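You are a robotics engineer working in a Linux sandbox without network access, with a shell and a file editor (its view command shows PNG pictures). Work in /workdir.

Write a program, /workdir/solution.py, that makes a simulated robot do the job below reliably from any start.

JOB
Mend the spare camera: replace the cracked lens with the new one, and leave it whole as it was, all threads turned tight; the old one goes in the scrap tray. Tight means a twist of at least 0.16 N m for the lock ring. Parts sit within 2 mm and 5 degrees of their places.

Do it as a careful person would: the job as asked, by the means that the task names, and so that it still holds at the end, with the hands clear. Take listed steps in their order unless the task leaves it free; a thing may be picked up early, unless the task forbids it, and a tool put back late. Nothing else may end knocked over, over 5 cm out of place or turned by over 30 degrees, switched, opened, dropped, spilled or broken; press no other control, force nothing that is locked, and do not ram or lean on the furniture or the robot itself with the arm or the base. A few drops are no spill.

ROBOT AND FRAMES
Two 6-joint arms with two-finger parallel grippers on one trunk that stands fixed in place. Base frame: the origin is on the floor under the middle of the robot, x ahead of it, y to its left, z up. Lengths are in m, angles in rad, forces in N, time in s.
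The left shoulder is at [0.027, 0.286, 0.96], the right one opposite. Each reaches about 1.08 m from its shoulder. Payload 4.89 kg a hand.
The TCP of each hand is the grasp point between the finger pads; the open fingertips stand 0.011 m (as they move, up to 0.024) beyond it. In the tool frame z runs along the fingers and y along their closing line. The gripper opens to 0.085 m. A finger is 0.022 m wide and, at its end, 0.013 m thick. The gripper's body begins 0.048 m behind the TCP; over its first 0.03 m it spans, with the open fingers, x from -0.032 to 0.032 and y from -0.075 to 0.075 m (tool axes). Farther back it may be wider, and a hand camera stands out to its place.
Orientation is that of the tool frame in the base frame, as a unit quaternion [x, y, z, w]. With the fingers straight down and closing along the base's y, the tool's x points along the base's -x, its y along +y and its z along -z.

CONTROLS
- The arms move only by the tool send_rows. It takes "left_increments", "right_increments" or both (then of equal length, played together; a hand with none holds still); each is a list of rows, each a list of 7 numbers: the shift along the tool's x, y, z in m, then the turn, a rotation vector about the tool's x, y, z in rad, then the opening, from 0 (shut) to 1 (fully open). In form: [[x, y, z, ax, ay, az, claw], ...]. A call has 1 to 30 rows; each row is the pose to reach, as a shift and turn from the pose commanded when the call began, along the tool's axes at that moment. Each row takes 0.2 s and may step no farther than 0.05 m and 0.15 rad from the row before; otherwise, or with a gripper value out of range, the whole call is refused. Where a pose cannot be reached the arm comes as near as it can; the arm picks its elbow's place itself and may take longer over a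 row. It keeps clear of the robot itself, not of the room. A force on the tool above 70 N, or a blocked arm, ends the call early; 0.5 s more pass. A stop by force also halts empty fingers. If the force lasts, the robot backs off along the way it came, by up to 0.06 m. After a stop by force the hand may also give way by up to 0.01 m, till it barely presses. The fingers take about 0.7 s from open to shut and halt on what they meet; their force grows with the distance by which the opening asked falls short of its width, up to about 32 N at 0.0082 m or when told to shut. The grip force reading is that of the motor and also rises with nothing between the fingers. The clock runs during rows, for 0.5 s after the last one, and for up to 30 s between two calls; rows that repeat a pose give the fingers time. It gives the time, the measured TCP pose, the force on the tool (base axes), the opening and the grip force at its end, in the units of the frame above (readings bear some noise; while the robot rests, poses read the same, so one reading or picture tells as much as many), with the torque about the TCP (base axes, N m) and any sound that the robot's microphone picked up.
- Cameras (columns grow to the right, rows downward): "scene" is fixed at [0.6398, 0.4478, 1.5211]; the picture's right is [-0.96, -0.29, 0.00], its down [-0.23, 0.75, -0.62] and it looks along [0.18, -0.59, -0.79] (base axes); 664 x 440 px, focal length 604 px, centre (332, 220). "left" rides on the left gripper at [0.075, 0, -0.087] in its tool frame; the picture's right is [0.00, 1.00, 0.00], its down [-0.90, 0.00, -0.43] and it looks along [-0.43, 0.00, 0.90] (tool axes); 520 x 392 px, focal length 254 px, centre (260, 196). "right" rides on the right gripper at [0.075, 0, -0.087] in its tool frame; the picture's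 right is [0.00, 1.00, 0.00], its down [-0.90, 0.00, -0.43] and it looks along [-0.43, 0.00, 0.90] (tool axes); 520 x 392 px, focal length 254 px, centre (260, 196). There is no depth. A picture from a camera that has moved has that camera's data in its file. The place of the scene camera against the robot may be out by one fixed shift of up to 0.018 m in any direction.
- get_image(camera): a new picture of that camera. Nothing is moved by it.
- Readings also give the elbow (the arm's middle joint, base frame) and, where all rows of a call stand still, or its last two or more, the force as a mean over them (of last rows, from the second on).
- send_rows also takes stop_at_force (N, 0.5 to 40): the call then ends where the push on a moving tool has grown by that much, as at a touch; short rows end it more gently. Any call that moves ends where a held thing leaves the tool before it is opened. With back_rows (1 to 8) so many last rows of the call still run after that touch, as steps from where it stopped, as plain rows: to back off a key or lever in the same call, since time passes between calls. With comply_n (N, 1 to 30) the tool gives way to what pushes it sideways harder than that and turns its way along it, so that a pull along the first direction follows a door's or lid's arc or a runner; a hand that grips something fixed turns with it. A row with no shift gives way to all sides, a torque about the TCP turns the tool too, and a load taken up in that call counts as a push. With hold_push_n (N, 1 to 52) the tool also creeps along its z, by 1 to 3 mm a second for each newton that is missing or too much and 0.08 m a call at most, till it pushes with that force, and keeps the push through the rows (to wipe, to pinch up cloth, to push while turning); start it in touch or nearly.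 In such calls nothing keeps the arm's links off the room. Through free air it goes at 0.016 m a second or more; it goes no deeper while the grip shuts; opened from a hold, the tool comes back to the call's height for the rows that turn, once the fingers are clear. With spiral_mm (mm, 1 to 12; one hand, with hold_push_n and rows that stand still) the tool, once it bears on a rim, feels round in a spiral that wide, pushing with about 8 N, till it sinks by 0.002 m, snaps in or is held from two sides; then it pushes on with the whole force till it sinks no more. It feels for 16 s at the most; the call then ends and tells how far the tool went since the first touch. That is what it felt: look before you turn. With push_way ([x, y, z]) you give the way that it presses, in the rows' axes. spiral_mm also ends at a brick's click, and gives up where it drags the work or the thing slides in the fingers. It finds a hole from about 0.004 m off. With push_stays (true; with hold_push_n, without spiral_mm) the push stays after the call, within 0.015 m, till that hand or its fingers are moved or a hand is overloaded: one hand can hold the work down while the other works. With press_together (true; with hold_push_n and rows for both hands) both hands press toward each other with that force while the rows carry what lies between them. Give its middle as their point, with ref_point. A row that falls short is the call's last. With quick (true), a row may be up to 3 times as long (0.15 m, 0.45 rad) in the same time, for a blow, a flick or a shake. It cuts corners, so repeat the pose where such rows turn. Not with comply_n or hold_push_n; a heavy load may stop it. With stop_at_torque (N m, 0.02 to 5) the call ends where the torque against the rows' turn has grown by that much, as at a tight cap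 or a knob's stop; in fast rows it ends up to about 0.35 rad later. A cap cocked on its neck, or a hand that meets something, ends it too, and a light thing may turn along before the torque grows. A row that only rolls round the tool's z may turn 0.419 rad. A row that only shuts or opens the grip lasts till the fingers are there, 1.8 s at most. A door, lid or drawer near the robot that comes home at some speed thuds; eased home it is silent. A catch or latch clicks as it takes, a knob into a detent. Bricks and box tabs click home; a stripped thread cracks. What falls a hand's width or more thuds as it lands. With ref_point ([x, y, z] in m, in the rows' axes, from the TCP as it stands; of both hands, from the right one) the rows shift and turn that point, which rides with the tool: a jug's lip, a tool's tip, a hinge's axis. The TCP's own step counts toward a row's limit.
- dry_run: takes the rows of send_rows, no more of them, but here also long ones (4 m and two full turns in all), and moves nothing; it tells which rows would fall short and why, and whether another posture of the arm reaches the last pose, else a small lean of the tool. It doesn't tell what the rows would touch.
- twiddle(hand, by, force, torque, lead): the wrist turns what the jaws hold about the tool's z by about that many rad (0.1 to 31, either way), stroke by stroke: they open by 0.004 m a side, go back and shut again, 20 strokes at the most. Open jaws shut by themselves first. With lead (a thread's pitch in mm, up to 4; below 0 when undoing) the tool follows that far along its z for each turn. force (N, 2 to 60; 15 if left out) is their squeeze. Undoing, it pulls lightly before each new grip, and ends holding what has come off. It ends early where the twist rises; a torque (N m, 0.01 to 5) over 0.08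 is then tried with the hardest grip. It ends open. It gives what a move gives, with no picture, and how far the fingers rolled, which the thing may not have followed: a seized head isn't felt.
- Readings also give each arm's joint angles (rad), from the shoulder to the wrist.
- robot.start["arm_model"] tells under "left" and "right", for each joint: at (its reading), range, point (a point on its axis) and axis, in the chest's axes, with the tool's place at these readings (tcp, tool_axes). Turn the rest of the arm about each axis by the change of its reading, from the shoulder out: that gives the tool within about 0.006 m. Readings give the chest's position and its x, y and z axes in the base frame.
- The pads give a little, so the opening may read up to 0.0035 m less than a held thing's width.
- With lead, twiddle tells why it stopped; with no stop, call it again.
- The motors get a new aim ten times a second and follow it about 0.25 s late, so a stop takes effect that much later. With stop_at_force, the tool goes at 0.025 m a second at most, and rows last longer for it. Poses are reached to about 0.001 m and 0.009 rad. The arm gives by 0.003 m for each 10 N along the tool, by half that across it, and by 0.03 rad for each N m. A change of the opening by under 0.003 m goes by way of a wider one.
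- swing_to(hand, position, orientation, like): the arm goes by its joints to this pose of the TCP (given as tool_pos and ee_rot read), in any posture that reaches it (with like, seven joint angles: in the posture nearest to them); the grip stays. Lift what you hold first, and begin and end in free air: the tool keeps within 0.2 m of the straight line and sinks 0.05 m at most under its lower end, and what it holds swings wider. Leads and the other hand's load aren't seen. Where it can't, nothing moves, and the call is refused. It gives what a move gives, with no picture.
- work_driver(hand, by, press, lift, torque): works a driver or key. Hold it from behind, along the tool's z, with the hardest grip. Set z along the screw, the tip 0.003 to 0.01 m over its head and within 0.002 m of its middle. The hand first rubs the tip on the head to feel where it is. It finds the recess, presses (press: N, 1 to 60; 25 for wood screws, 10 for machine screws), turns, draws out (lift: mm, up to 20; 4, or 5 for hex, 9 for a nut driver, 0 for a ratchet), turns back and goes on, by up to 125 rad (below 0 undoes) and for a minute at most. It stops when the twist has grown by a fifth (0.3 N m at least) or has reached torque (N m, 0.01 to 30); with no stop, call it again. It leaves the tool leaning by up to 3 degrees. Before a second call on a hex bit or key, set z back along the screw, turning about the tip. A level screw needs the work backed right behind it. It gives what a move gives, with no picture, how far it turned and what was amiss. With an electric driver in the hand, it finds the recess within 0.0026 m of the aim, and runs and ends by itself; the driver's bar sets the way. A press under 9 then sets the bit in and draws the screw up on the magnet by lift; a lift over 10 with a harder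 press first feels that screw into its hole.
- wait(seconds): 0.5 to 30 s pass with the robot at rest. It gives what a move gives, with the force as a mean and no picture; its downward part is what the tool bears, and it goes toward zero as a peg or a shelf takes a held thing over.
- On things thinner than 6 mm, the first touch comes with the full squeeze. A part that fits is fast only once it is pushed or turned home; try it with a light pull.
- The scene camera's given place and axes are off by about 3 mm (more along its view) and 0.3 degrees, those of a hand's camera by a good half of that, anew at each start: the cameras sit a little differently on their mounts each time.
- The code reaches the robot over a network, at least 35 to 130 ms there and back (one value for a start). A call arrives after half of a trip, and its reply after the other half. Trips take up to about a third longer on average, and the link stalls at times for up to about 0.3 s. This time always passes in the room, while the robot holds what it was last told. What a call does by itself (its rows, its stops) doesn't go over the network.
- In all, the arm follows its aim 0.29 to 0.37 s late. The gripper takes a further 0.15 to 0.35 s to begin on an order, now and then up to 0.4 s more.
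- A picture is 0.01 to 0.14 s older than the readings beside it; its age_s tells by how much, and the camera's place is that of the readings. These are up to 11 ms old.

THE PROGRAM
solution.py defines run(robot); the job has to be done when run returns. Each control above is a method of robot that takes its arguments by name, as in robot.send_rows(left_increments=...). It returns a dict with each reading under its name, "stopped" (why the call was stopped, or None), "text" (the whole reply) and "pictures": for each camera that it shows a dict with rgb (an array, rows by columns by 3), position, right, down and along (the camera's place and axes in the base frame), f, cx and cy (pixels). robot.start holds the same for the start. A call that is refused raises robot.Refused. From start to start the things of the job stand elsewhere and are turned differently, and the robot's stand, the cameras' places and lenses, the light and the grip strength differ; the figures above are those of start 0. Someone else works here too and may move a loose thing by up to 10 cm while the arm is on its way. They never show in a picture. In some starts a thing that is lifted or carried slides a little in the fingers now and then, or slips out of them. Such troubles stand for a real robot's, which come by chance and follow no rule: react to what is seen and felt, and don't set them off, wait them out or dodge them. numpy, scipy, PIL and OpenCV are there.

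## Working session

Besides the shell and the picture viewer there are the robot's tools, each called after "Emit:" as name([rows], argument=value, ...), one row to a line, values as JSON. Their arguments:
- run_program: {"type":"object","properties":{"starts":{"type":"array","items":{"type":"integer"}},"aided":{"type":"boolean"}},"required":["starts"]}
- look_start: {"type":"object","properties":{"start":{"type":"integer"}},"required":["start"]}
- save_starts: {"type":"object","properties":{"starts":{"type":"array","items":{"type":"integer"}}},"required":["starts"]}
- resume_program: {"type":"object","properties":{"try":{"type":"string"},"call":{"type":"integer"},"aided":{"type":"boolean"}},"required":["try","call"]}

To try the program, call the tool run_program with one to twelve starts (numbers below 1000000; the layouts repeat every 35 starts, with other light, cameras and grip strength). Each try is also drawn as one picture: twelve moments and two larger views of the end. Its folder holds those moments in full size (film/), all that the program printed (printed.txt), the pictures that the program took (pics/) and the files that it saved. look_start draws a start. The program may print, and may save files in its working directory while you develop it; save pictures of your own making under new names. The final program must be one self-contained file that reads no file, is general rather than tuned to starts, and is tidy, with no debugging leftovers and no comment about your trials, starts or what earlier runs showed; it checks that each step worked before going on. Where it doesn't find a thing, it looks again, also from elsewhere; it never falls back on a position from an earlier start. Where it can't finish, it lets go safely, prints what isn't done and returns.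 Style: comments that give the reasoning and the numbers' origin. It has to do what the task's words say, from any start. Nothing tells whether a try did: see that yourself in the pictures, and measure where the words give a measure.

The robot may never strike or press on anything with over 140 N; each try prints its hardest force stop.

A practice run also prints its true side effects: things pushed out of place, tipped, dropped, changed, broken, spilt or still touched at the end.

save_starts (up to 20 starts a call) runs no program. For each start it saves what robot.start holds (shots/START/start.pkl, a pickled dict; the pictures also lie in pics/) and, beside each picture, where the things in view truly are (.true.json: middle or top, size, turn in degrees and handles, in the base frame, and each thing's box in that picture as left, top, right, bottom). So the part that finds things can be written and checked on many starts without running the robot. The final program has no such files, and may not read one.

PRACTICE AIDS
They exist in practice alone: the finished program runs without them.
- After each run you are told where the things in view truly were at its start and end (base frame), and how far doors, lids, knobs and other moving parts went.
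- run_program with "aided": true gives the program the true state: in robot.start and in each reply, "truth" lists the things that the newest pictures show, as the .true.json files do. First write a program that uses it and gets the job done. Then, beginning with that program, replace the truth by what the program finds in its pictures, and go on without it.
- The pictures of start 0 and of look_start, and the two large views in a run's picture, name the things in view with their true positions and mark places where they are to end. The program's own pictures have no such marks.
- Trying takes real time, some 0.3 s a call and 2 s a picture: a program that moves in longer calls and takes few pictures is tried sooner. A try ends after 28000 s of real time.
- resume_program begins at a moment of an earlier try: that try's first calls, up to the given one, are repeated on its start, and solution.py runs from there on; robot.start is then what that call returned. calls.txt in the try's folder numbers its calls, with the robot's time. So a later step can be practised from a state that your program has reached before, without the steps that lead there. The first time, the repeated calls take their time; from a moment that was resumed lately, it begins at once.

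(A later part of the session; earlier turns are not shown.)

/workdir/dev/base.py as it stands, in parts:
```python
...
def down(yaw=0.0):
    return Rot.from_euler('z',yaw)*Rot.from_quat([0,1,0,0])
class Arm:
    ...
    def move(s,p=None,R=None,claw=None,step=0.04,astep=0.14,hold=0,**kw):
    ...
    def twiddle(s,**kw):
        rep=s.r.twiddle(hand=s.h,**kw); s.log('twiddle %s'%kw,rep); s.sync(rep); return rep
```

```bash
cd /workdir; ls runs/003_start0 runs/003_start0/pics; cat runs/003_start0/printed.txt | head -40; cat runs/003_start0/calls.txt
```

```text
runs/003_start0:
calls.txt
film
film.png
pics
printed.txt
solution.py

runs/003_start0/pics:
000_left.json
000_left.png
000_right.json
000_right.png
000_scene.json
000_scene.png
002_right.json
002_right.png
004_right.json
004_right.png
006_right.json
006_right.png
009_right.json
009_right.png
011_right.json
011_right.png
014_right.json
014_right.png
017_right.json
017_right.png
019_right.json
019_right.png
021_scene.json
021_scene.png
move t 2.7 p [0.8005, -0.0398, 0.95] yaw 0.000 F [0.7, 0.7, -0.6] M [0.0, 0.03, 0.0] w 0.0853 g 0.0 j7 0.312 stop None
     ["right joints allow a turn about the tool's z of: [2.618, -3.316]"]
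clock: 2.7
left_tool_pos: [0.5355, 0.1663, 1.1116]
left_ee_rot: [0.0, 1.0, 0.0, 0.0]
left_ft_force: [0.1, -1.0, 1.1]
left_moment: [-0.01, 0.01, 0.0]
left_width: 0.0854
left_grip_force: 0.1
left_joint angles: [0.239, 0.073, 0.0, 1.576, 1.649, 1.571, 0.239]
left_elbow: [0.0878, 0.4048, 1.3804]
right_tool_pos: [0.8005, -0.0398, 0.95]
right_ee_rot: [0.0, 1.0, 0.0, -0.001]
right_ft_force: [0.7, 0.7, -0.6]
right_moment: [0.0, 0.03, 0.0]
right_width: 0.0853
right_grip_force: 0.0
right_joint angles: [0.312, 0.894, 0.0, 0.763, 1.656, 1.571, 0.312]
right_elbow: [0.3734, -0.3093, 1.2288]
right joints allow a turn about the tool's z of: [2.618, -3.316]
chest position: [-0.0, -0.0002, 0.9601]
chest axes: [[1.0, 0.0001, 0.0], [-0.0001, 1.0, 0.0], [0.0, 0.0, 1.0]]
dict_keys(['stopped', 'text', 'clock', 'left_tool_pos', 'left_ee_rot', 'left_ft_force', 'left_moment', 'left_width', 'left_grip_force', 'left_joint angles', 'left_elbow', 'right_tool_pos', 'right_ee_rot', 'right_ft_force', 'right_moment', 'right_width', 'right_grip_force', 'right_joint angles', 'right_elbow', "right joints allow a turn about the tool's z of", 'chest position', 'chest axes', 'truth', 'pictures'])
move t 4.0 p [0.8816, -0.04, 0.8708] yaw 0.000 F [0.8, 0.1, 0.7] M [0.02, 0.02, 0.01] w 0.0853 g 0.0 j7 0.284 stop None
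     ["right joints allow a turn about the tool's z of: [2.618, -3.316]"]
move t 4.9 p [0.8813, -0.0399, 0.8467] yaw 0.000 F [0.3, -0.2, 0.3] M [-0.01, 0.03, 0.01] w 0.0853 g 0.0 j7 0.284 stop None
     ["right joints allow a turn about the tool's z of: [2.618, -3.316]"]
move t 6.0 p [0.895, -0.04, 0.8485] yaw 0.000 F [-0.8, -0.2, -0.3] M [0.0, -0.06, -0.01] w 0.0853 g 0.1 j7 0.281 stop None
     ['right hand out of reach, approached as far as the arm can: row 1 (row 1: joint 3 at its end (1 is at the shoulder); short by 0.016 m and 0.0 rad)', "right joints allow a turn about the tool's z of: [2.793, -3.316]"]
move t 7.0 p [0.8957, -0.0411, 0.8473] yaw 0.000 F [0.5, 0.6, 0.2] M [-0.02, -0.03, -0.02] w 0.0853 g 0.1 j7 0.279 stop None
     ['right hand out of reach, approached as far as the arm can: row 1 (row 1: joint 3 at its end (1 is at the shoulder); short by 0.028 m and 0.0 rad)', "right joints allow a turn about the tool's z of: [2.793, -3.316]"]
move t 8.4 p [0.8356, -0.0423, 0.8678] yaw 0.000 F [-0.4, -0.7, -0.2] M [-0.01, 0.01, -0.04] w 0.0853 g 0.0 j7 0.298 stop None
     ["right joints allow a turn about the tool's z of: [2.618, -3.316]"]
move t 10.1 p [0.8021, -0.0419, 0.8481] yaw 0.002 F [0.1, 0.8, 0.2] M [-0.01, 0.0, -0.02] w 0.0853 g 0.0 j7 0.305 stop None
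     ["right joints allow a turn about the tool's z of: [2.618, -3.316]"]
move t 11.8 p [0.8078, -0.1538, 0.8587] yaw 0.002 F [-0.4, 0.6, 0.6] M [0.01, 0.02, 0.02] w 0.0853 g 0.0 j7 0.169 stop None
     ["right joints allow a turn about the tool's z of: [2.793, -3.142]"]
move t 12.9 p [0.8082, -0.1549, 0.7972] yaw 0.002 F [-0.3, 0.0, 0.5] M [-0.02, 0.01, 0.02] w 0.0853 g 0.1 j7 0.169 stop None
     ["right joints allow a turn about the tool's z of: [2.793, -3.142]"]
move t 14.3 p [0.754, -0.154, 0.8985] yaw 0.002 F [-0.4, -0.4, 0.5] M [-0.02, -0.05, 0.0] w 0.0853 g 0.1 j7 0.182 stop None
1 2.7 s send_rows
2 2.7 s get_image
3 4.0 s send_rows
4 4.0 s get_image
5 4.9 s send_rows
6 5.0 s get_image
7 6.0 s send_rows
8 6.1 s get_image
9 7.0 s send_rows
10 7.0 s get_image
11 8.4 s send_rows
12 10.1 s send_rows
13 10.1 s get_image
14 11.8 s send_rows
15 11.8 s get_image
16 12.9 s send_rows
17 13.0 s get_image
18 14.3 s send_rows
19 14.3 s get_image
```

View /workdir/runs/003_start0/film.png

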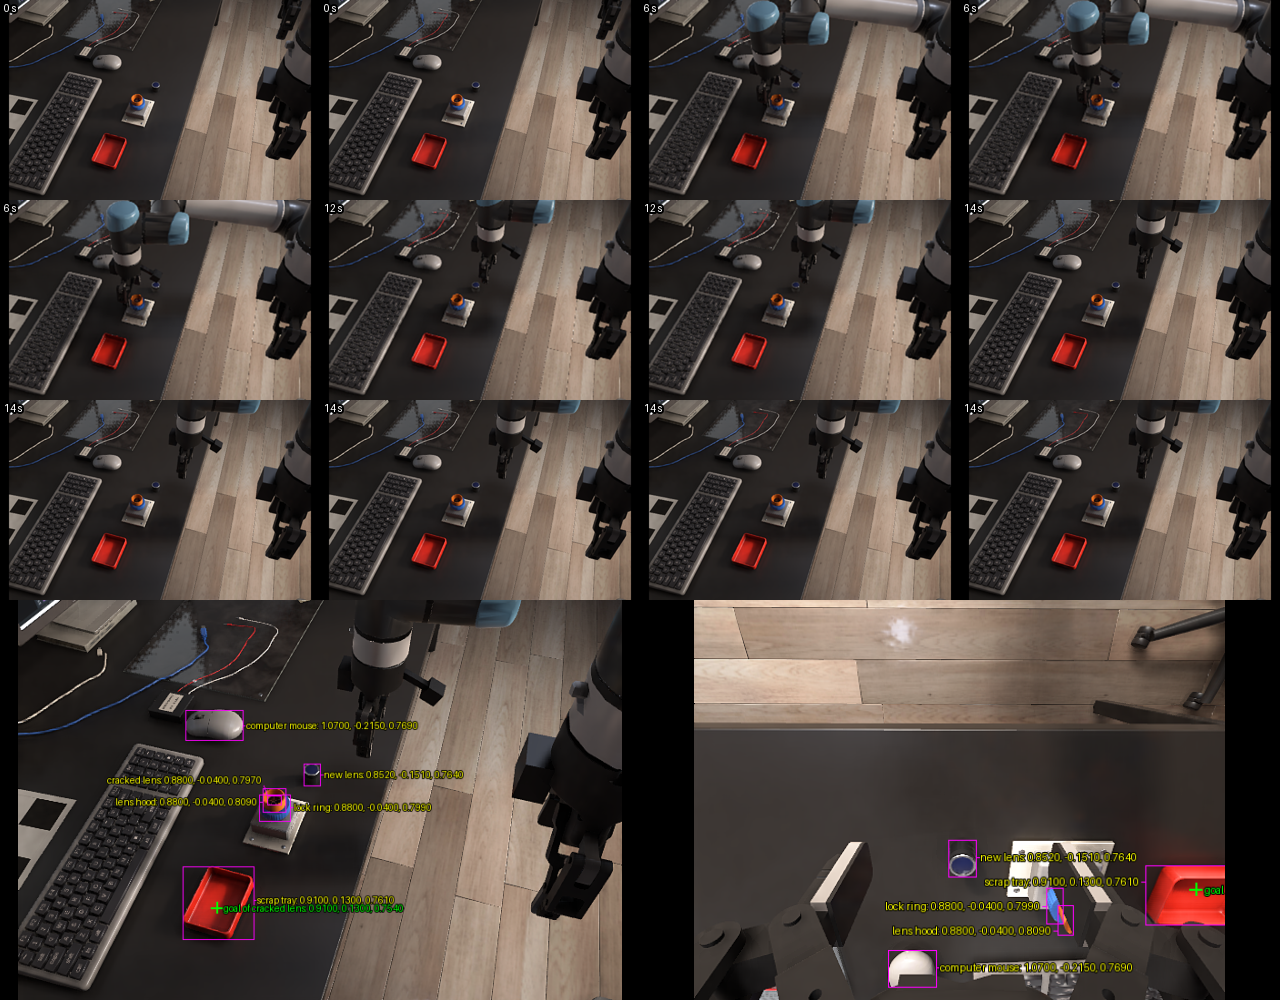

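```bash
cd /workdir; cat > dev/mont.py <<'E'
import sys
from PIL import Image, ImageDraw
out=sys.argv[1]; scale=float(sys.argv[2]); cols=int(sys.argv[3]); box=sys.argv[4]
fs=sys.argv[5:]
ims=[]
for f in fs:
    im=Image.open(f).convert('RGB')
    if box!='-': im=im.crop(tuple(map(int,box.split(','))))
    im=im.resize((int(im.width*scale),int(im.height*scale)),Image.BICUBIC)
    ImageDraw.Draw(im).text((3,3),'/'.join(f.split('/')[-3::2]),fill=(255,255,0))
    ims.append(im)
w=max(i.width for i in ims);h=max(i.height for i in ims)
W=Image.new('RGB',(w*cols,h*((len(ims)+cols-1)//cols)))
for i,im in enumerate(ims): W.paste(im,(w*(i%cols),h*(i//cols)))
W.save(out)
E
p=runs/003_start0/pics; python3 dev/mont.py /tmp/m.png 2.4 3 130,130,390,392 $p/004_right.png $p/006_right.png $p/009_right.png $p/014_right.png $p/017_right.png $p/019_right.png
```

```text
(no output)
```

View /tmp/m.png

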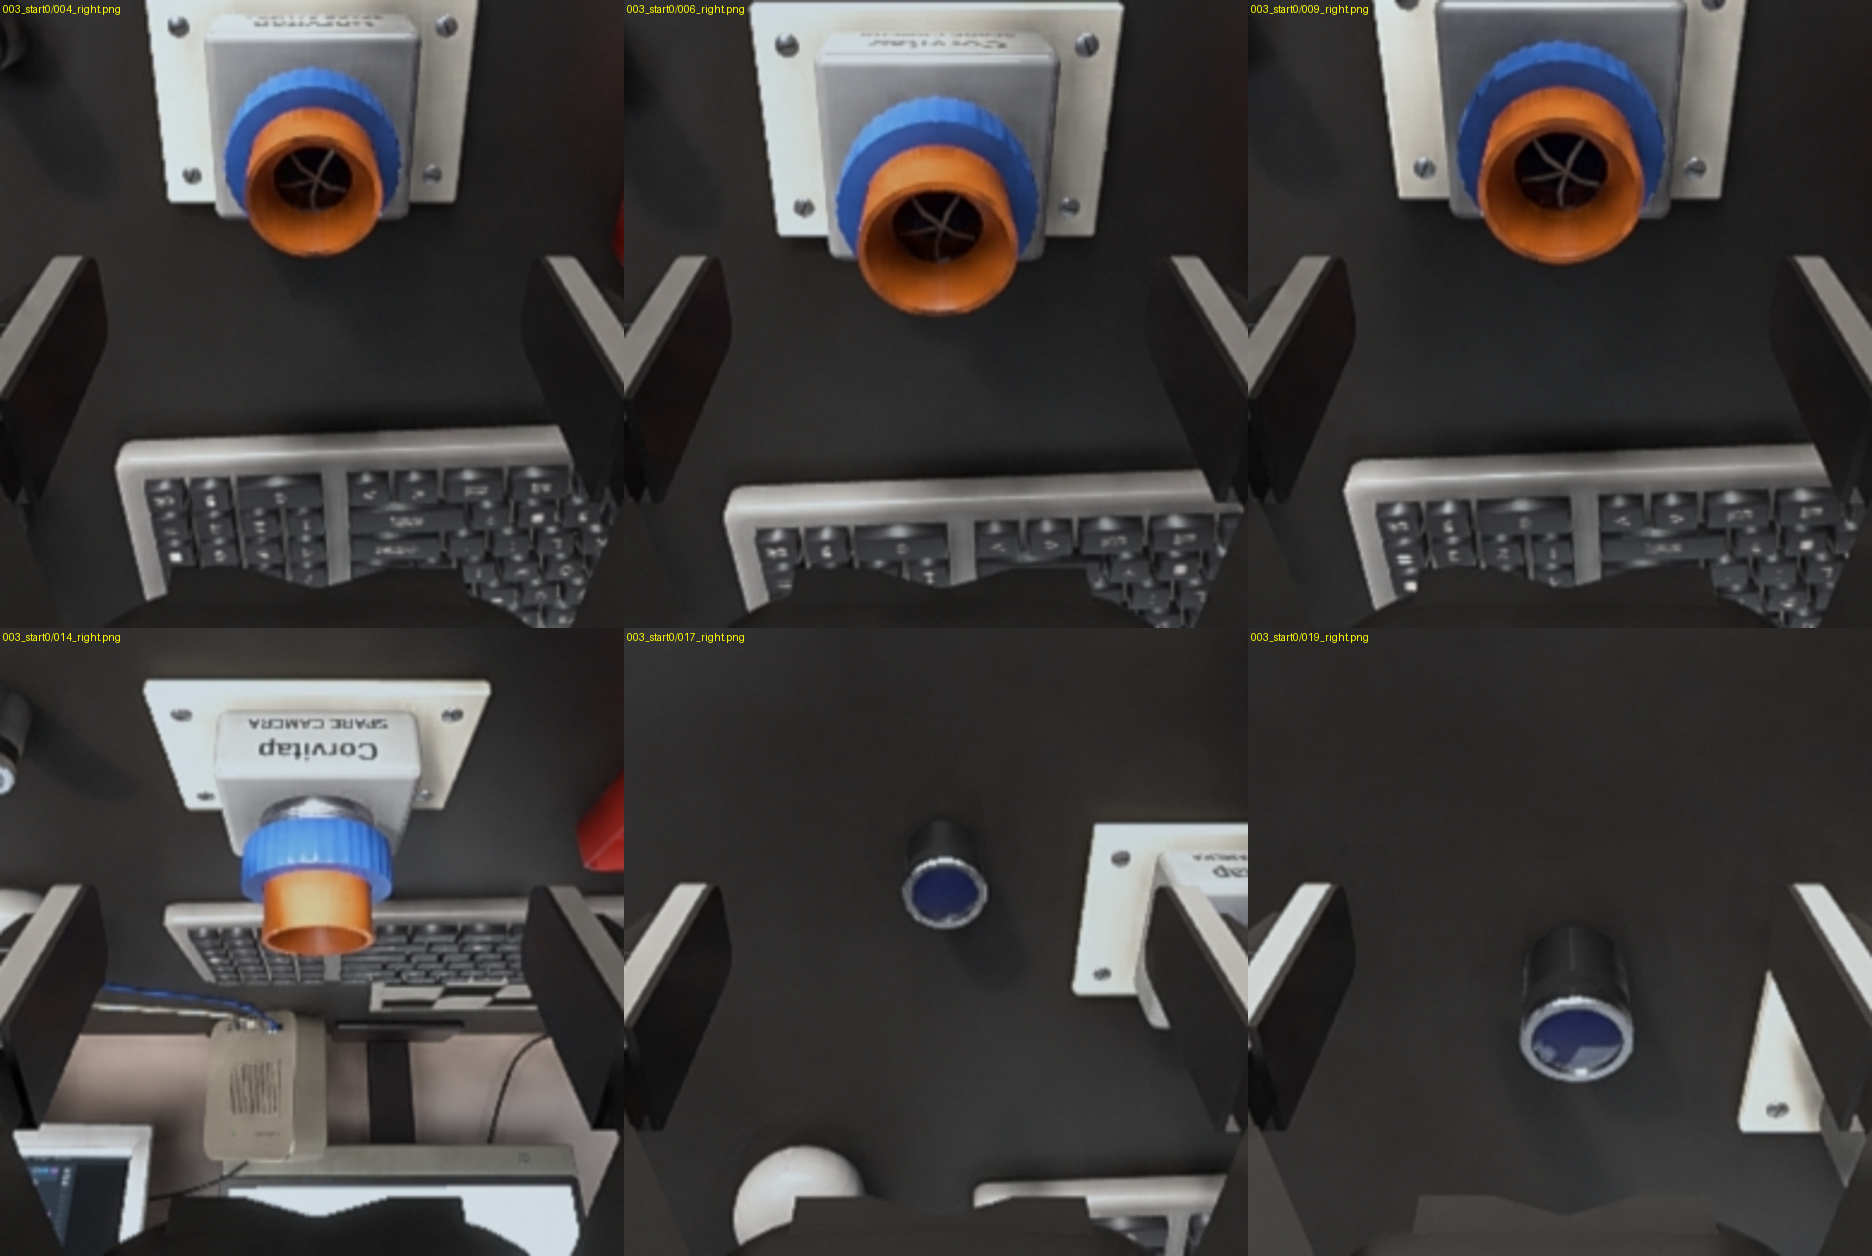

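```bash
cd /workdir; cat >> dev/base.py <<'E'
def truth(rep,tag=''):
    t=rep.get('truth')
    if isinstance(t,dict): t=t.get('things',t)
    print('   TRUTH',tag,[(x['name'],x.get('centre'),x.get('yaw'),x.get('tilt'),x.get('foot_top_z')) for x in (t or []) if 'centre' in x and ('lens' in x['name'] or 'ring' in x['name'])])
def look(a,cam=None,tag=''):
    rep=a.r.get_image(camera=cam or a.h); truth(rep,tag); return rep['pictures'][cam or a.h]
E
cat > dev/t2.py <<'E'
def run(robot):
    a=Arm(robot,'right')
    print(robot.start['truth'])
    C=np.array([0.73,-0.04,0])
    a.move(C+[0,0,0.87],down(),claw=0.75); look(a)
    a.move(C+[0,0,0.811],down(),step=0.02); look(a)
    for i in range(8):
        rep=a.twiddle(by=-3.0,force=30,lead=-1.5,torque=0.6); look(a)
        if rep['right_grip_force']>5: break
    print(rep['text'])
E
cat dev/base.py dev/t2.py > solution.py
```

```text
(no output)
```

Emit:
run_program(starts=[4], aided=true)

```text
start 4: the program ran to its end; ended at 189 s after 18 calls; force stops 0; side effects: camera ring is still touched; picture: runs/004_start4/film.png
truly, at the start (base frame, m): new lens middle [0.724, -0.151, 0.764], turned -165.0 degrees; lens hood middle [0.73, -0.04, 0.809], turned -90.0 degrees; lock ring middle [0.73, -0.04, 0.799], turned -90.0 degrees; cracked lens middle [0.73, -0.04, 0.797], turned -90.0 degrees; scrap tray top [0.76, 0.13, 0.754], turned -90.0 degrees; scrap tray middle [0.76, 0.13, 0.761], turned -90.0 degrees; computer mouse middle [0.92, -0.215, 0.769], turned -82.0 degrees
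truly, at the end (base frame, m): new lens middle [0.724, -0.151, 0.764], turned -165.0 degrees; lens hood middle [0.73, -0.04, 0.809], turned -90.0 degrees; lock ring middle [0.73, -0.04, 0.808], turned 19.0 degrees; cracked lens middle [0.73, -0.04, 0.797], turned -90.0 degrees; scrap tray top [0.76, 0.13, 0.754], turned -90.0 degrees; scrap tray middle [0.76, 0.13, 0.761], turned -90.0 degrees; computer mouse middle [0.92, -0.215, 0.769], turned -82.0 degrees; keyboard middle [0.96, 0.09, 0.763], turned -87.0 degrees; servo battery box middle [1.025, -0.245, 0.76], turned -90.0 degrees
k ring', [0.73, -0.04, 0.802], -124.0, 0, [0.794, 0.809]), ('cracked lens', [0.73, -0.04, 0.797], -90.0, 0, [0.783, 0.811])]
twiddle {'by': -3.0, 'force': 30, 'lead': -1.5, 'torque': 0.6} t 139.5 p [0.73, -0.0401, 0.8174] yaw 2.418 F [-1.2, -0.1, -0.8] M [-0.01, 0.01, -0.02] w 0.074 g 0.2 j7 -2.077 stop None
     ['fingers rolled: -3.002', 'strokes: 3']
   TRUTH  [('new lens', [0.724, -0.151, 0.764], -165.0, 0, [0.75, 0.778]), ('lens hood', [0.73, -0.04, 0.809], -90.0, 0, [0.795, 0.823]), ('lock ring', [0.73, -0.04, 0.802], 48.0, 0, [0.795, 0.81]), ('cracked lens', [0.73, -0.04, 0.797], -90.0, 0, [0.783, 0.811])]
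twiddle {'by': -3.0, 'force': 30, 'lead': -1.5, 'torque': 0.6} t 171.0 p [0.7302, -0.0404, 0.8188] yaw 2.274 F [-0.5, -0.5, -0.5] M [-0.03, -0.02, -0.01] w 0.074 g 0.0 j7 -1.934 stop None
     ['fingers rolled: -3.002', 'strokes: 3']
   TRUTH  [('new lens', [0.724, -0.151, 0.764], -165.0, 0, [0.75, 0.778]), ('lens hood', [0.73, -0.04, 0.809], -90.0, 0, [0.795, 0.823]), ('lock ring', [0.73, -0.04, 0.803], -141.0, 0, [0.795, 0.81]), ('cracked lens', [0.73, -0.04, 0.797], -90.0, 0, [0.783, 0.811])]
twiddle {'by': -3.0, 'force': 30, 'lead': -1.5, 'torque': 0.6} t 188.8 p [0.7299, -0.0404, 0.8241] yaw 2.971 F [0.2, -0.7, 0.6] M [-0.01, 0.03, -0.02] w 0.0496 g 38.8 j7 -2.632 stop it has come off its thread and is still held
     ['fingers rolled: -2.793', 'strokes: 2', 'stopped: it has come off its thread and is still held']
   TRUTH  [('new lens', [0.724, -0.151, 0.764], -165.0, 0, [0.75, 0.778]), ('lens hood', [0.73, -0.04, 0.809], -90.0, 0, [0.795, 0.823]), ('lock ring', [0.73, -0.04, 0.808], 19.0, 0, [0.8, 0.815]), ('cracked lens', [0.73, -0.04, 0.797], -90.0, 0, [0.783, 0.811])]
clock: 188.8
left_tool_pos: [0.539, 0.1539, 1.0132]
left_ee_rot: [0.0, 1.0, 0.0, 0.0]
left_ft_force: [0.1, 0.3, 0.4]
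left_moment: [-0.01, -0.04, 0.0]
left_width: 0.0852
left_grip_force: 0.0
left_joint angles: [0.26, 0.141, 0.0, 1.756, 1.897, 1.571, 0.26]
left_elbow: [0.1169, 0.3986, 1.3809]
right_tool_pos: [0.7299, -0.0404, 0.8241]
right_ee_rot: [0.996, -0.085, -0.001, 0.0]
right_ft_force: [0.2, -0.7, 0.6]
right_moment: [-0.01, 0.03, -0.02]
right_width: 0.0496
right_grip_force: 38.8
right_joint angles: [0.34, 0.824, 0.0, 1.232, 2.054, 1.569, -2.632]
right_elbow: [0.3486, -0.3085, 1.247]
chest position: [-0.0001, -0.0, 0.96]
chest axes: [[1.0, 0.0, 0.0], [0.0, 1.0, 0.0], [0.0, 0.0, 1.0]]
fingers rolled: -2.793
strokes: 2
stopped: it has come off its thread and is still held
```

```bash
cd /workdir; cut -c1-420 runs/004_start4/printed.txt | head -40; ls runs/004_start4/pics; cat runs/004_start4/calls.txt; p=runs/004_start4/pics; python3 dev/mont.py /tmp/m.png 2 4 130,130,390,392 $(ls $p/*right.png | tail -n +2)
```

```text
[{'name': 'new lens', 'centre': [0.724, -0.151, 0.764], 'size': [0.028, 0.028, 0.028], 'yaw': -165.0, 'tilt': 0, 'foot_top_z': [0.75, 0.778]}, {'name': 'lens hood', 'centre': [0.73, -0.04, 0.809], 'size': [0.04, 0.04, 0.028], 'yaw': -90.0, 'tilt': 0, 'foot_top_z': [0.795, 0.823]}, {'name': 'lock ring', 'centre': [0.73, -0.04, 0.799], 'size': [0.05, 0.05, 0.015], 'yaw': -90.0, 'tilt': 0, 'foot_top_z': [0.791, 0.806]},
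move t 2.2 p [0.7311, -0.0394, 0.8697] yaw 0.000 F [0.3, 0.3, 0.0] M [0.0, 0.03, 0.03] w 0.0642 g 0.1 j7 0.342 stop None
     ["right joints allow a turn about the tool's z of: [2.618, -3.316]"]
   TRUTH  [('new lens', [0.724, -0.151, 0.764], -165.0, 0, [0.75, 0.778]), ('lens hood', [0.73, -0.04, 0.809], -90.0, 0, [0.795, 0.823]), ('lock ring', [0.73, -0.04, 0.799], -90.0, 0, [0.791, 0.806]), ('cracked lens', [0.73, -0.04, 0.797], -90.0, 0, [0.783, 0.811])]
move t 3.6 p [0.7307, -0.0399, 0.8114] yaw 0.000 F [-0.3, -0.8, -0.2] M [0.02, 0.01, 0.03] w 0.0642 g 0.1 j7 0.342 stop None
     ["right joints allow a turn about the tool's z of: [2.618, -3.316]"]
   TRUTH  [('new lens', [0.724, -0.151, 0.764], -165.0, 0, [0.75, 0.778]), ('lens hood', [0.73, -0.04, 0.809], -90.0, 0, [0.795, 0.823]), ('lock ring', [0.73, -0.04, 0.799], -90.0, 0, [0.791, 0.806]), ('cracked lens', [0.73, -0.04, 0.797], -90.0, 0, [0.783, 0.811])]
twiddle {'by': -3.0, 'force': 30, 'lead': -1.5, 'torque': 0.6} t 28.8 p [0.7298, -0.04, 0.8124] yaw 0.900 F [0.2, 0.0, -0.1] M [0.0, -0.05, -0.02] w 0.0736 g 0.1 j7 -0.559 stop None
     ['fingers rolled: -3.002', 'strokes: 3']
   TRUTH  [('new lens', [0.724, -0.151, 0.764], -165.0, 0, [0.75, 0.778]), ('lens hood', [0.73, -0.04, 0.809], -90.0, 0, [0.795, 0.823]), ('lock ring', [0.73, -0.04, 0.799], 81.0, 0, [0.792, 0.807]), ('cracked lens', [0.73, -0.04, 0.797], -90.0, 0, [0.783, 0.811])]
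twiddle {'by': -3.0, 'force': 30, 'lead': -1.5, 'torque': 0.6} t 53.6 p [0.7299, -0.04, 0.8137] yaw 1.802 F [-0.5, -0.3, -0.3] M [-0.02, -0.02, -0.02] w 0.0736 g 0.1 j7 -1.463 stop None
     ['fingers rolled: -3.002', 'strokes: 3']
   TRUTH  [('new lens', [0.724, -0.151, 0.764], -165.0, 0, [0.75, 0.778]), ('lens hood', [0.73, -0.04, 0.809], -90.0, 0, [0.795, 0.823]), ('lock ring', [0.73, -0.04, 0.8], -107.0, 0, [0.793, 0.808]), ('cracked lens', [0.73, -0.04, 0.797], -90.0, 0, [0.783, 0.811])]
twiddle {'by': -3.0, 'force': 30, 'lead': -1.5, 'torque': 0.6} t 74.2 p [0.73, -0.0403, 0.8149] yaw 2.706 F [-1.0, 0.0, 0.4] M [-0.03, 0.0, 0.03] w 0.074 g 0.2 j7 -2.367 stop None
     ['fingers rolled: -3.002', 'strokes: 2']
   TRUTH  [('new lens', [0.724, -0.151, 0.764], -165.0, 0, [0.75, 0.778]), ('lens hood', [0.73, -0.04, 0.809], -90.0, 0, [0.795, 0.823]), ('lock ring', [0.73, -0.04, 0.801], 65.0, 0, [0.793, 0.808]), ('cracked lens', [0.73, -0.04, 0.797], -90.0, 0, [0.783, 0.811])]
twiddle {'by': -3.0, 'force': 30, 'lead': -1.5, 'torque': 0.6} t 106.5 p [0.7302, -0.0402, 0.8163] yaw 2.561 F [-0.8, -0.2, -0.1] M [-0.03, -0.01, 0.03] w 0.074 g 0.0 j7 -2.22 stop None
     ['fingers rolled: -3.002', 'strokes: 3']
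   TRUTH  [('new lens', [0.724, -0.151, 0.764], -165.0, 0, [0.75, 0.778]), ('lens hood', [0.73, -0.04, 0.809], -90.0, 0, [0.795, 0.823]), ('lock ring', [0.73, -0.04, 0.802], -124.0, 0, [0.794, 0.809]), ('cracked lens', [0.73, -0.04, 0.797], -90.0, 0, [0.783, 0.811])]
twiddle {'by': -3.0, 'force': 30, 'lead': -1.5, 'torque': 0.6} t 139.5 p [0.73, -0.0401, 0.8174] yaw 2.418 F [-1.2, -0.1, -0.8] M [-0.01, 0.01, -0.02] w 0.074 g 0.2 j7 -2.077 stop None
     ['fingers rolled: -3.002', 'strokes: 3']
   TRUTH  [('new lens', [0.724, -0.151, 0.764], -165.0, 0, [0.75, 0.778]), ('lens hood', [0.73, -0.04, 0.809], -90.0, 0, [0.795, 0.823]), ('lock ring', [0.73, -0.04, 0.802], 48.0, 0, [0.795, 0.81]), ('cracked lens', [0.73, -0.04, 0.797], -90.0, 0, [0.783, 0.811])]
twiddle {'by': -3.0, 'force': 30, 'lead': -1.5, 'torque': 0.6} t 171.0 p [0.7302, -0.0404, 0.8188] yaw 2.274 F [-0.5, -0.5, -0.5] M [-0.03, -0.02, -0.01] w 0.074 g 0.0 j7 -1.934 stop None
     ['fingers rolled: -3.002', 'strokes: 3']
   TRUTH  [('new lens', [0.724, -0.151, 0.764], -165.0, 0, [0.75, 0.778]), ('lens hood', [0.73, -0.04, 0.809], -90.0, 0, [0.795, 0.823]), ('lock ring', [0.73, -0.04, 0.803], -141.0, 0, [0.795, 0.81]), ('cracked lens', [0.73, -0.04, 0.797], -90.0, 0, [0.783, 0.811])]
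twiddle {'by': -3.0, 'force': 30, 'lead': -1.5, 'torque': 0.6} t 188.8 p [0.7299, -0.0404, 0.8241] yaw 2.971 F [0.2, -0.7, 0.6] M [-0.01, 0.03, -0.02] w 0.0496 g 38.8 j7 -2.632 stop it has come off its thread and is still held
     ['fingers rolled: -2.793', 'strokes: 2', 'stopped: it has come off its thread and is still held']
   TRUTH  [('new lens', [0.724, -0.151, 0.764], -165.0, 0, [0.75, 0.778]), ('lens hood', [0.73, -0.04, 0.809], -90.0, 0, [0.795, 0.823]), ('lock ring', [0.73, -0.04, 0.808], 19.0, 0, [0.8, 0.815]), ('cracked lens', [0.73, -0.04, 0.797], -90.0, 0, [0.783, 0.811])]
clock: 188.8
left_tool_pos: [0.539, 0.1539, 1.0132]
left_ee_rot: [0.0, 1.0, 0.0, 0.0]
left_ft_force: [0.1, 0.3, 0.4]
left_moment: [-0.01, -0.04, 0.0]
left_width: 0.0852
left_grip_force: 0.0
left_joint angles: [0.26, 0.141, 0.0, 1.756, 1.897, 1.571, 0.26]
left_elbow: [0.1169, 0.3986, 1.3809]
right_tool_pos: [0.7299, -0.0404, 0.8241]
right_ee_rot: [0.996, -0.085, -0.001, 0.0]
right_ft_force: [0.2, -0.7, 0.6]
000_left.json
000_left.png
000_right.json
000_right.png
000_scene.json
000_scene.png
002_right.json
002_right.png
004_right.json
004_right.png
007_right.json
007_right.png
010_right.json
010_right.png
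013_right.json
013_right.png
016_right.json
016_right.png
019_right.json
019_right.png
022_right.json
022_right.png
025_right.json
025_right.png
1 2.2 s send_rows
2 2.2 s get_image
3 3.6 s send_rows
4 3.7 s get_image
5 28.8 s twiddle
6 28.9 s get_image
7 53.6 s twiddle
8 53.7 s get_image
9 74.2 s twiddle
10 74.3 s get_image
11 106.5 s twiddle
12 106.6 s get_image
13 139.5 s twiddle
14 139.6 s get_image
15 171.0 s twiddle
16 171.1 s get_image
17 188.8 s twiddle
18 188.9 s get_image
```

View /tmp/m.png

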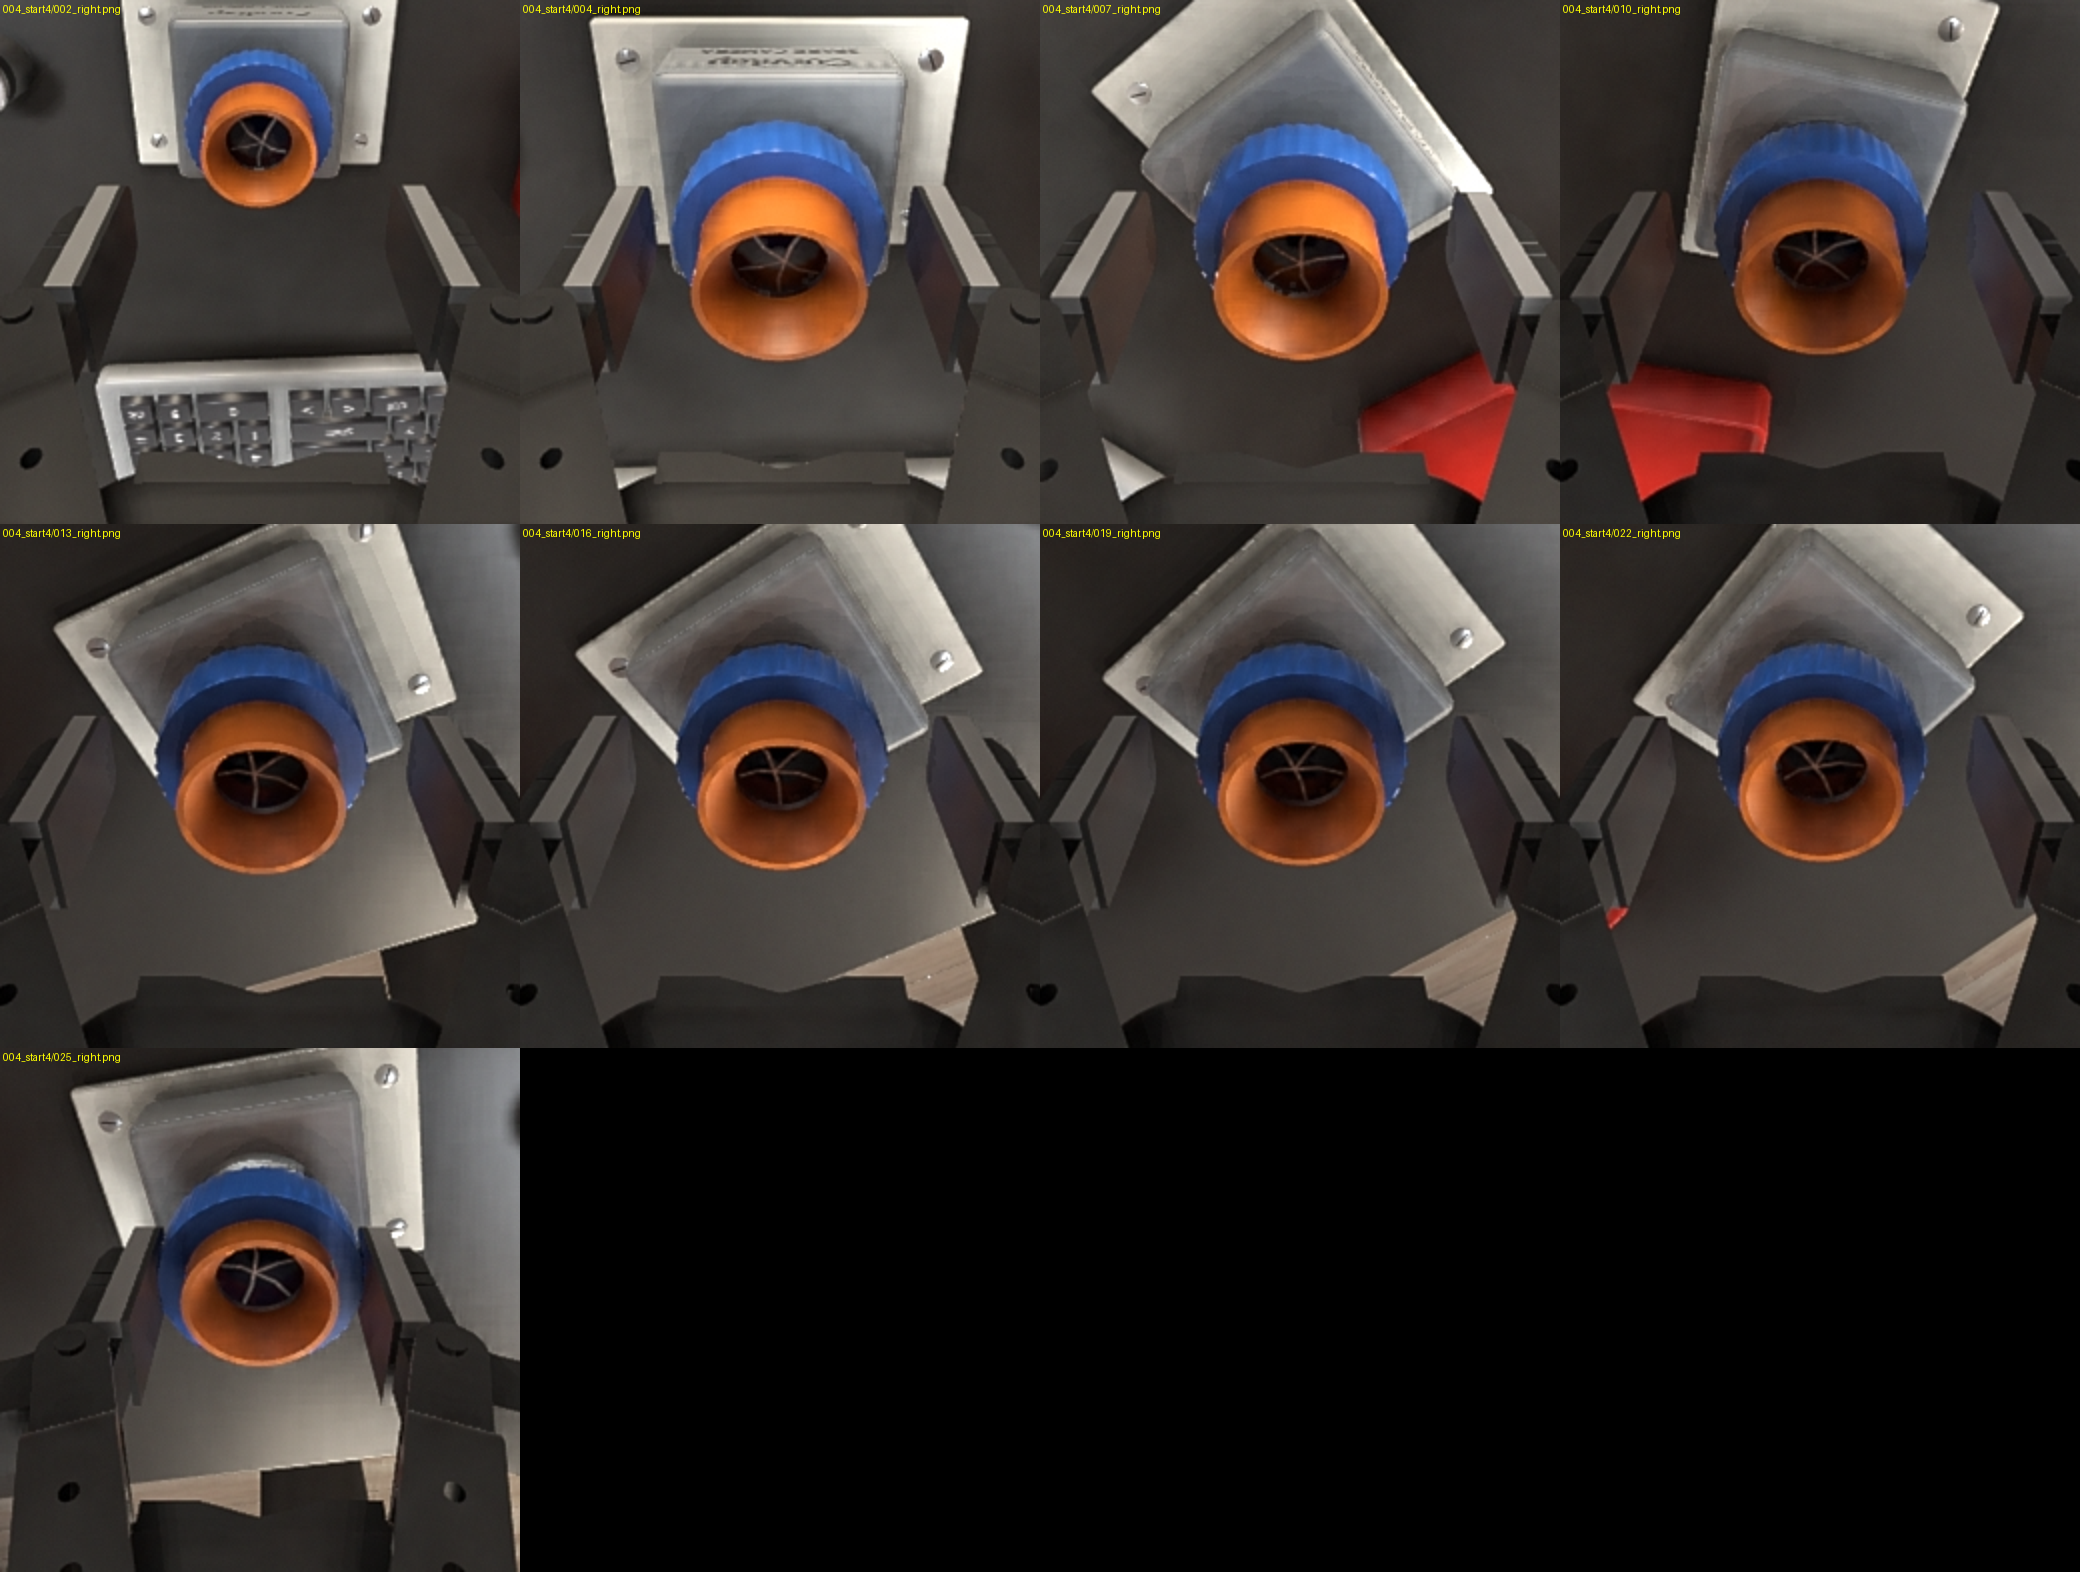

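```bash
cd /workdir; cat > dev/t3.py <<'E'
def run(robot):
    a=Arm(robot,'right'); a.claw=0
    C=np.array([0.73,-0.04,0])
    a.move(a.p+[0,0,0.045],step=0.008); look(a)
    a.move(R=down(1.5)); a.move(R=down())
    P1=np.array([0.64,-0.04,0]); P2=np.array([0.64,-0.13,0])
    a.move(P1+[0,0,0.87]); look(a)
    a.move(P1+[0,0,0.79]); look(a)
    a.move(P1+[0,0,0.76],step=0.003,stop_at_force=3); look(a)
    a.move(claw=0.8,hold=3); look(a)
    a.move(P1+[0,0,0.87]); look(a)
    a.move(C+[0,0,0.87]); look(a)
    R=Rot.from_euler('y',-0.6)*down()
    a.move(C+[0,0,0.8]-R.apply([0,0,0.05]),R); look(a)
    a.move(C+[0,0,0.87],down(),claw=0.65)
    a.move(C+[0,0,0.828],down(),step=0.02); look(a)
    a.move(claw=0.0); look(a)
    a.move(C+[0,0,0.84],step=0.002,stop_at_force=15); look(a)
    a.move(C+[0,0,0.88],step=0.01,stop_at_force=15); look(a)
E
cat dev/base.py dev/t3.py > solution.py
```

```text
(no output)
```

Emit:
resume_program(try="004_start4", call=18, aided=true)

```text
start 4: the program ran to its end; ended at 219 s after 27 calls; force stops 0; side effects: camera hood is still touched; picture: runs/005_start4/film.png
truly, at the start (base frame, m): new lens middle [0.724, -0.151, 0.764], turned -165.0 degrees; lens hood middle [0.73, -0.04, 0.809], turned -90.0 degrees; lock ring middle [0.73, -0.04, 0.799], turned -90.0 degrees; cracked lens middle [0.73, -0.04, 0.797], turned -90.0 degrees; scrap tray top [0.76, 0.13, 0.754], turned -90.0 degrees; scrap tray middle [0.76, 0.13, 0.761], turned -90.0 degrees; computer mouse middle [0.92, -0.215, 0.769], turned -82.0 degrees
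truly, at the end (base frame, m): new lens middle [0.724, -0.151, 0.764], turned -165.0 degrees; lens hood middle [0.73, -0.04, 0.861], turned -87.0 degrees; lock ring middle [0.64, -0.04, 0.757], turned -146.0 degrees; cracked lens middle [0.73, -0.04, 0.797], turned -90.0 degrees; scrap tray top [0.76, 0.13, 0.754], turned -90.0 degrees; scrap tray middle [0.76, 0.13, 0.761], turned -90.0 degrees; computer mouse middle [0.92, -0.215, 0.769], turned -82.0 degrees; keyboard middle [0.96, 0.09, 0.763], turned -87.0 degrees; servo battery box middle [1.025, -0.245, 0.76], turned -90.0 degrees
9] yaw -0.008 F [0.8, -0.6, 0.0] M [0.02, -0.03, 0.02] w 0.0684 g 0.1 j7 0.372 stop None
     ["right joints allow a turn about the tool's z of: [2.618, -3.316]"]
   TRUTH  [('new lens', [0.724, -0.151, 0.764], -165.0, 0, [0.75, 0.778]), ('lens hood', [0.73, -0.04, 0.809], -90.0, 0, [0.795, 0.823]), ('lock ring', [0.64, -0.04, 0.757], -146.0, 0, [0.75, 0.765]), ('cracked lens', [0.73, -0.04, 0.797], -90.0, 0, [0.783, 0.811])]
move t 210.2 p [0.731, -0.0407, 0.8695] yaw -0.006 F [-0.1, 0.0, -0.2] M [-0.03, 0.0, 0.01] w 0.0552 g 0.1 j7 0.346 stop None
     ["right joints allow a turn about the tool's z of: [2.618, -3.316]"]
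move t 211.6 p [0.7309, -0.0408, 0.8276] yaw -0.006 F [0.9, -1.0, -0.5] M [0.0, 0.03, 0.03] w 0.0552 g 0.0 j7 0.346 stop None
     ["right joints allow a turn about the tool's z of: [2.618, -3.316]"]
   TRUTH  [('new lens', [0.724, -0.151, 0.764], -165.0, 0, [0.75, 0.778]), ('lens hood', [0.73, -0.04, 0.809], -90.0, 0, [0.795, 0.823]), ('lock ring', [0.64, -0.04, 0.757], -146.0, 0, [0.75, 0.765]), ('cracked lens', [0.73, -0.04, 0.797], -90.0, 0, [0.783, 0.811])]
move t 213.9 p [0.7309, -0.0409, 0.8279] yaw -0.006 F [0.7, 0.1, 0.2] M [0.01, -0.02, 0.02] w 0.0351 g 38.5 j7 0.346 stop None
     ["right joints allow a turn about the tool's z of: [2.618, -3.316]"]
   TRUTH  [('new lens', [0.724, -0.151, 0.764], -165.0, 0, [0.75, 0.778]), ('lens hood', [0.731, -0.041, 0.809], -87.0, 0, [0.795, 0.823]), ('lock ring', [0.64, -0.04, 0.757], -146.0, 0, [0.75, 0.765]), ('cracked lens', [0.73, -0.041, 0.797], -90.0, 0, [0.783, 0.811])]
move t 216.2 p [0.731, -0.0405, 0.8403] yaw -0.006 F [-0.1, -0.6, 0.2] M [0.0, 0.0, 0.03] w 0.0351 g 38.6 j7 0.346 stop None
     ["right joints allow a turn about the tool's z of: [2.618, -3.316]"]
   TRUTH  [('new lens', [0.724, -0.151, 0.764], -165.0, 0, [0.75, 0.778]), ('lens hood', [0.731, -0.041, 0.821], -87.0, 0, [0.807, 0.836]), ('lock ring', [0.64, -0.04, 0.757], -146.0, 0, [0.75, 0.765]), ('cracked lens', [0.73, -0.04, 0.797], -90.0, 0, [0.783, 0.811])]
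move t 218.6 p [0.7302, -0.0399, 0.88] yaw -0.006 F [0.4, 0.2, 0.7] M [0.01, 0.0, 0.01] w 0.0351 g 38.8 j7 0.346 stop None
     ["right joints allow a turn about the tool's z of: [2.618, -3.316]"]
   TRUTH  [('new lens', [0.724, -0.151, 0.764], -165.0, 0, [0.75, 0.778]), ('lens hood', [0.73, -0.04, 0.861], -87.0, 0, [0.847, 0.875]), ('lock ring', [0.64, -0.04, 0.757], -146.0, 0, [0.75, 0.765]), ('cracked lens', [0.73, -0.04, 0.797], -90.0, 0, [0.783, 0.811])]
```

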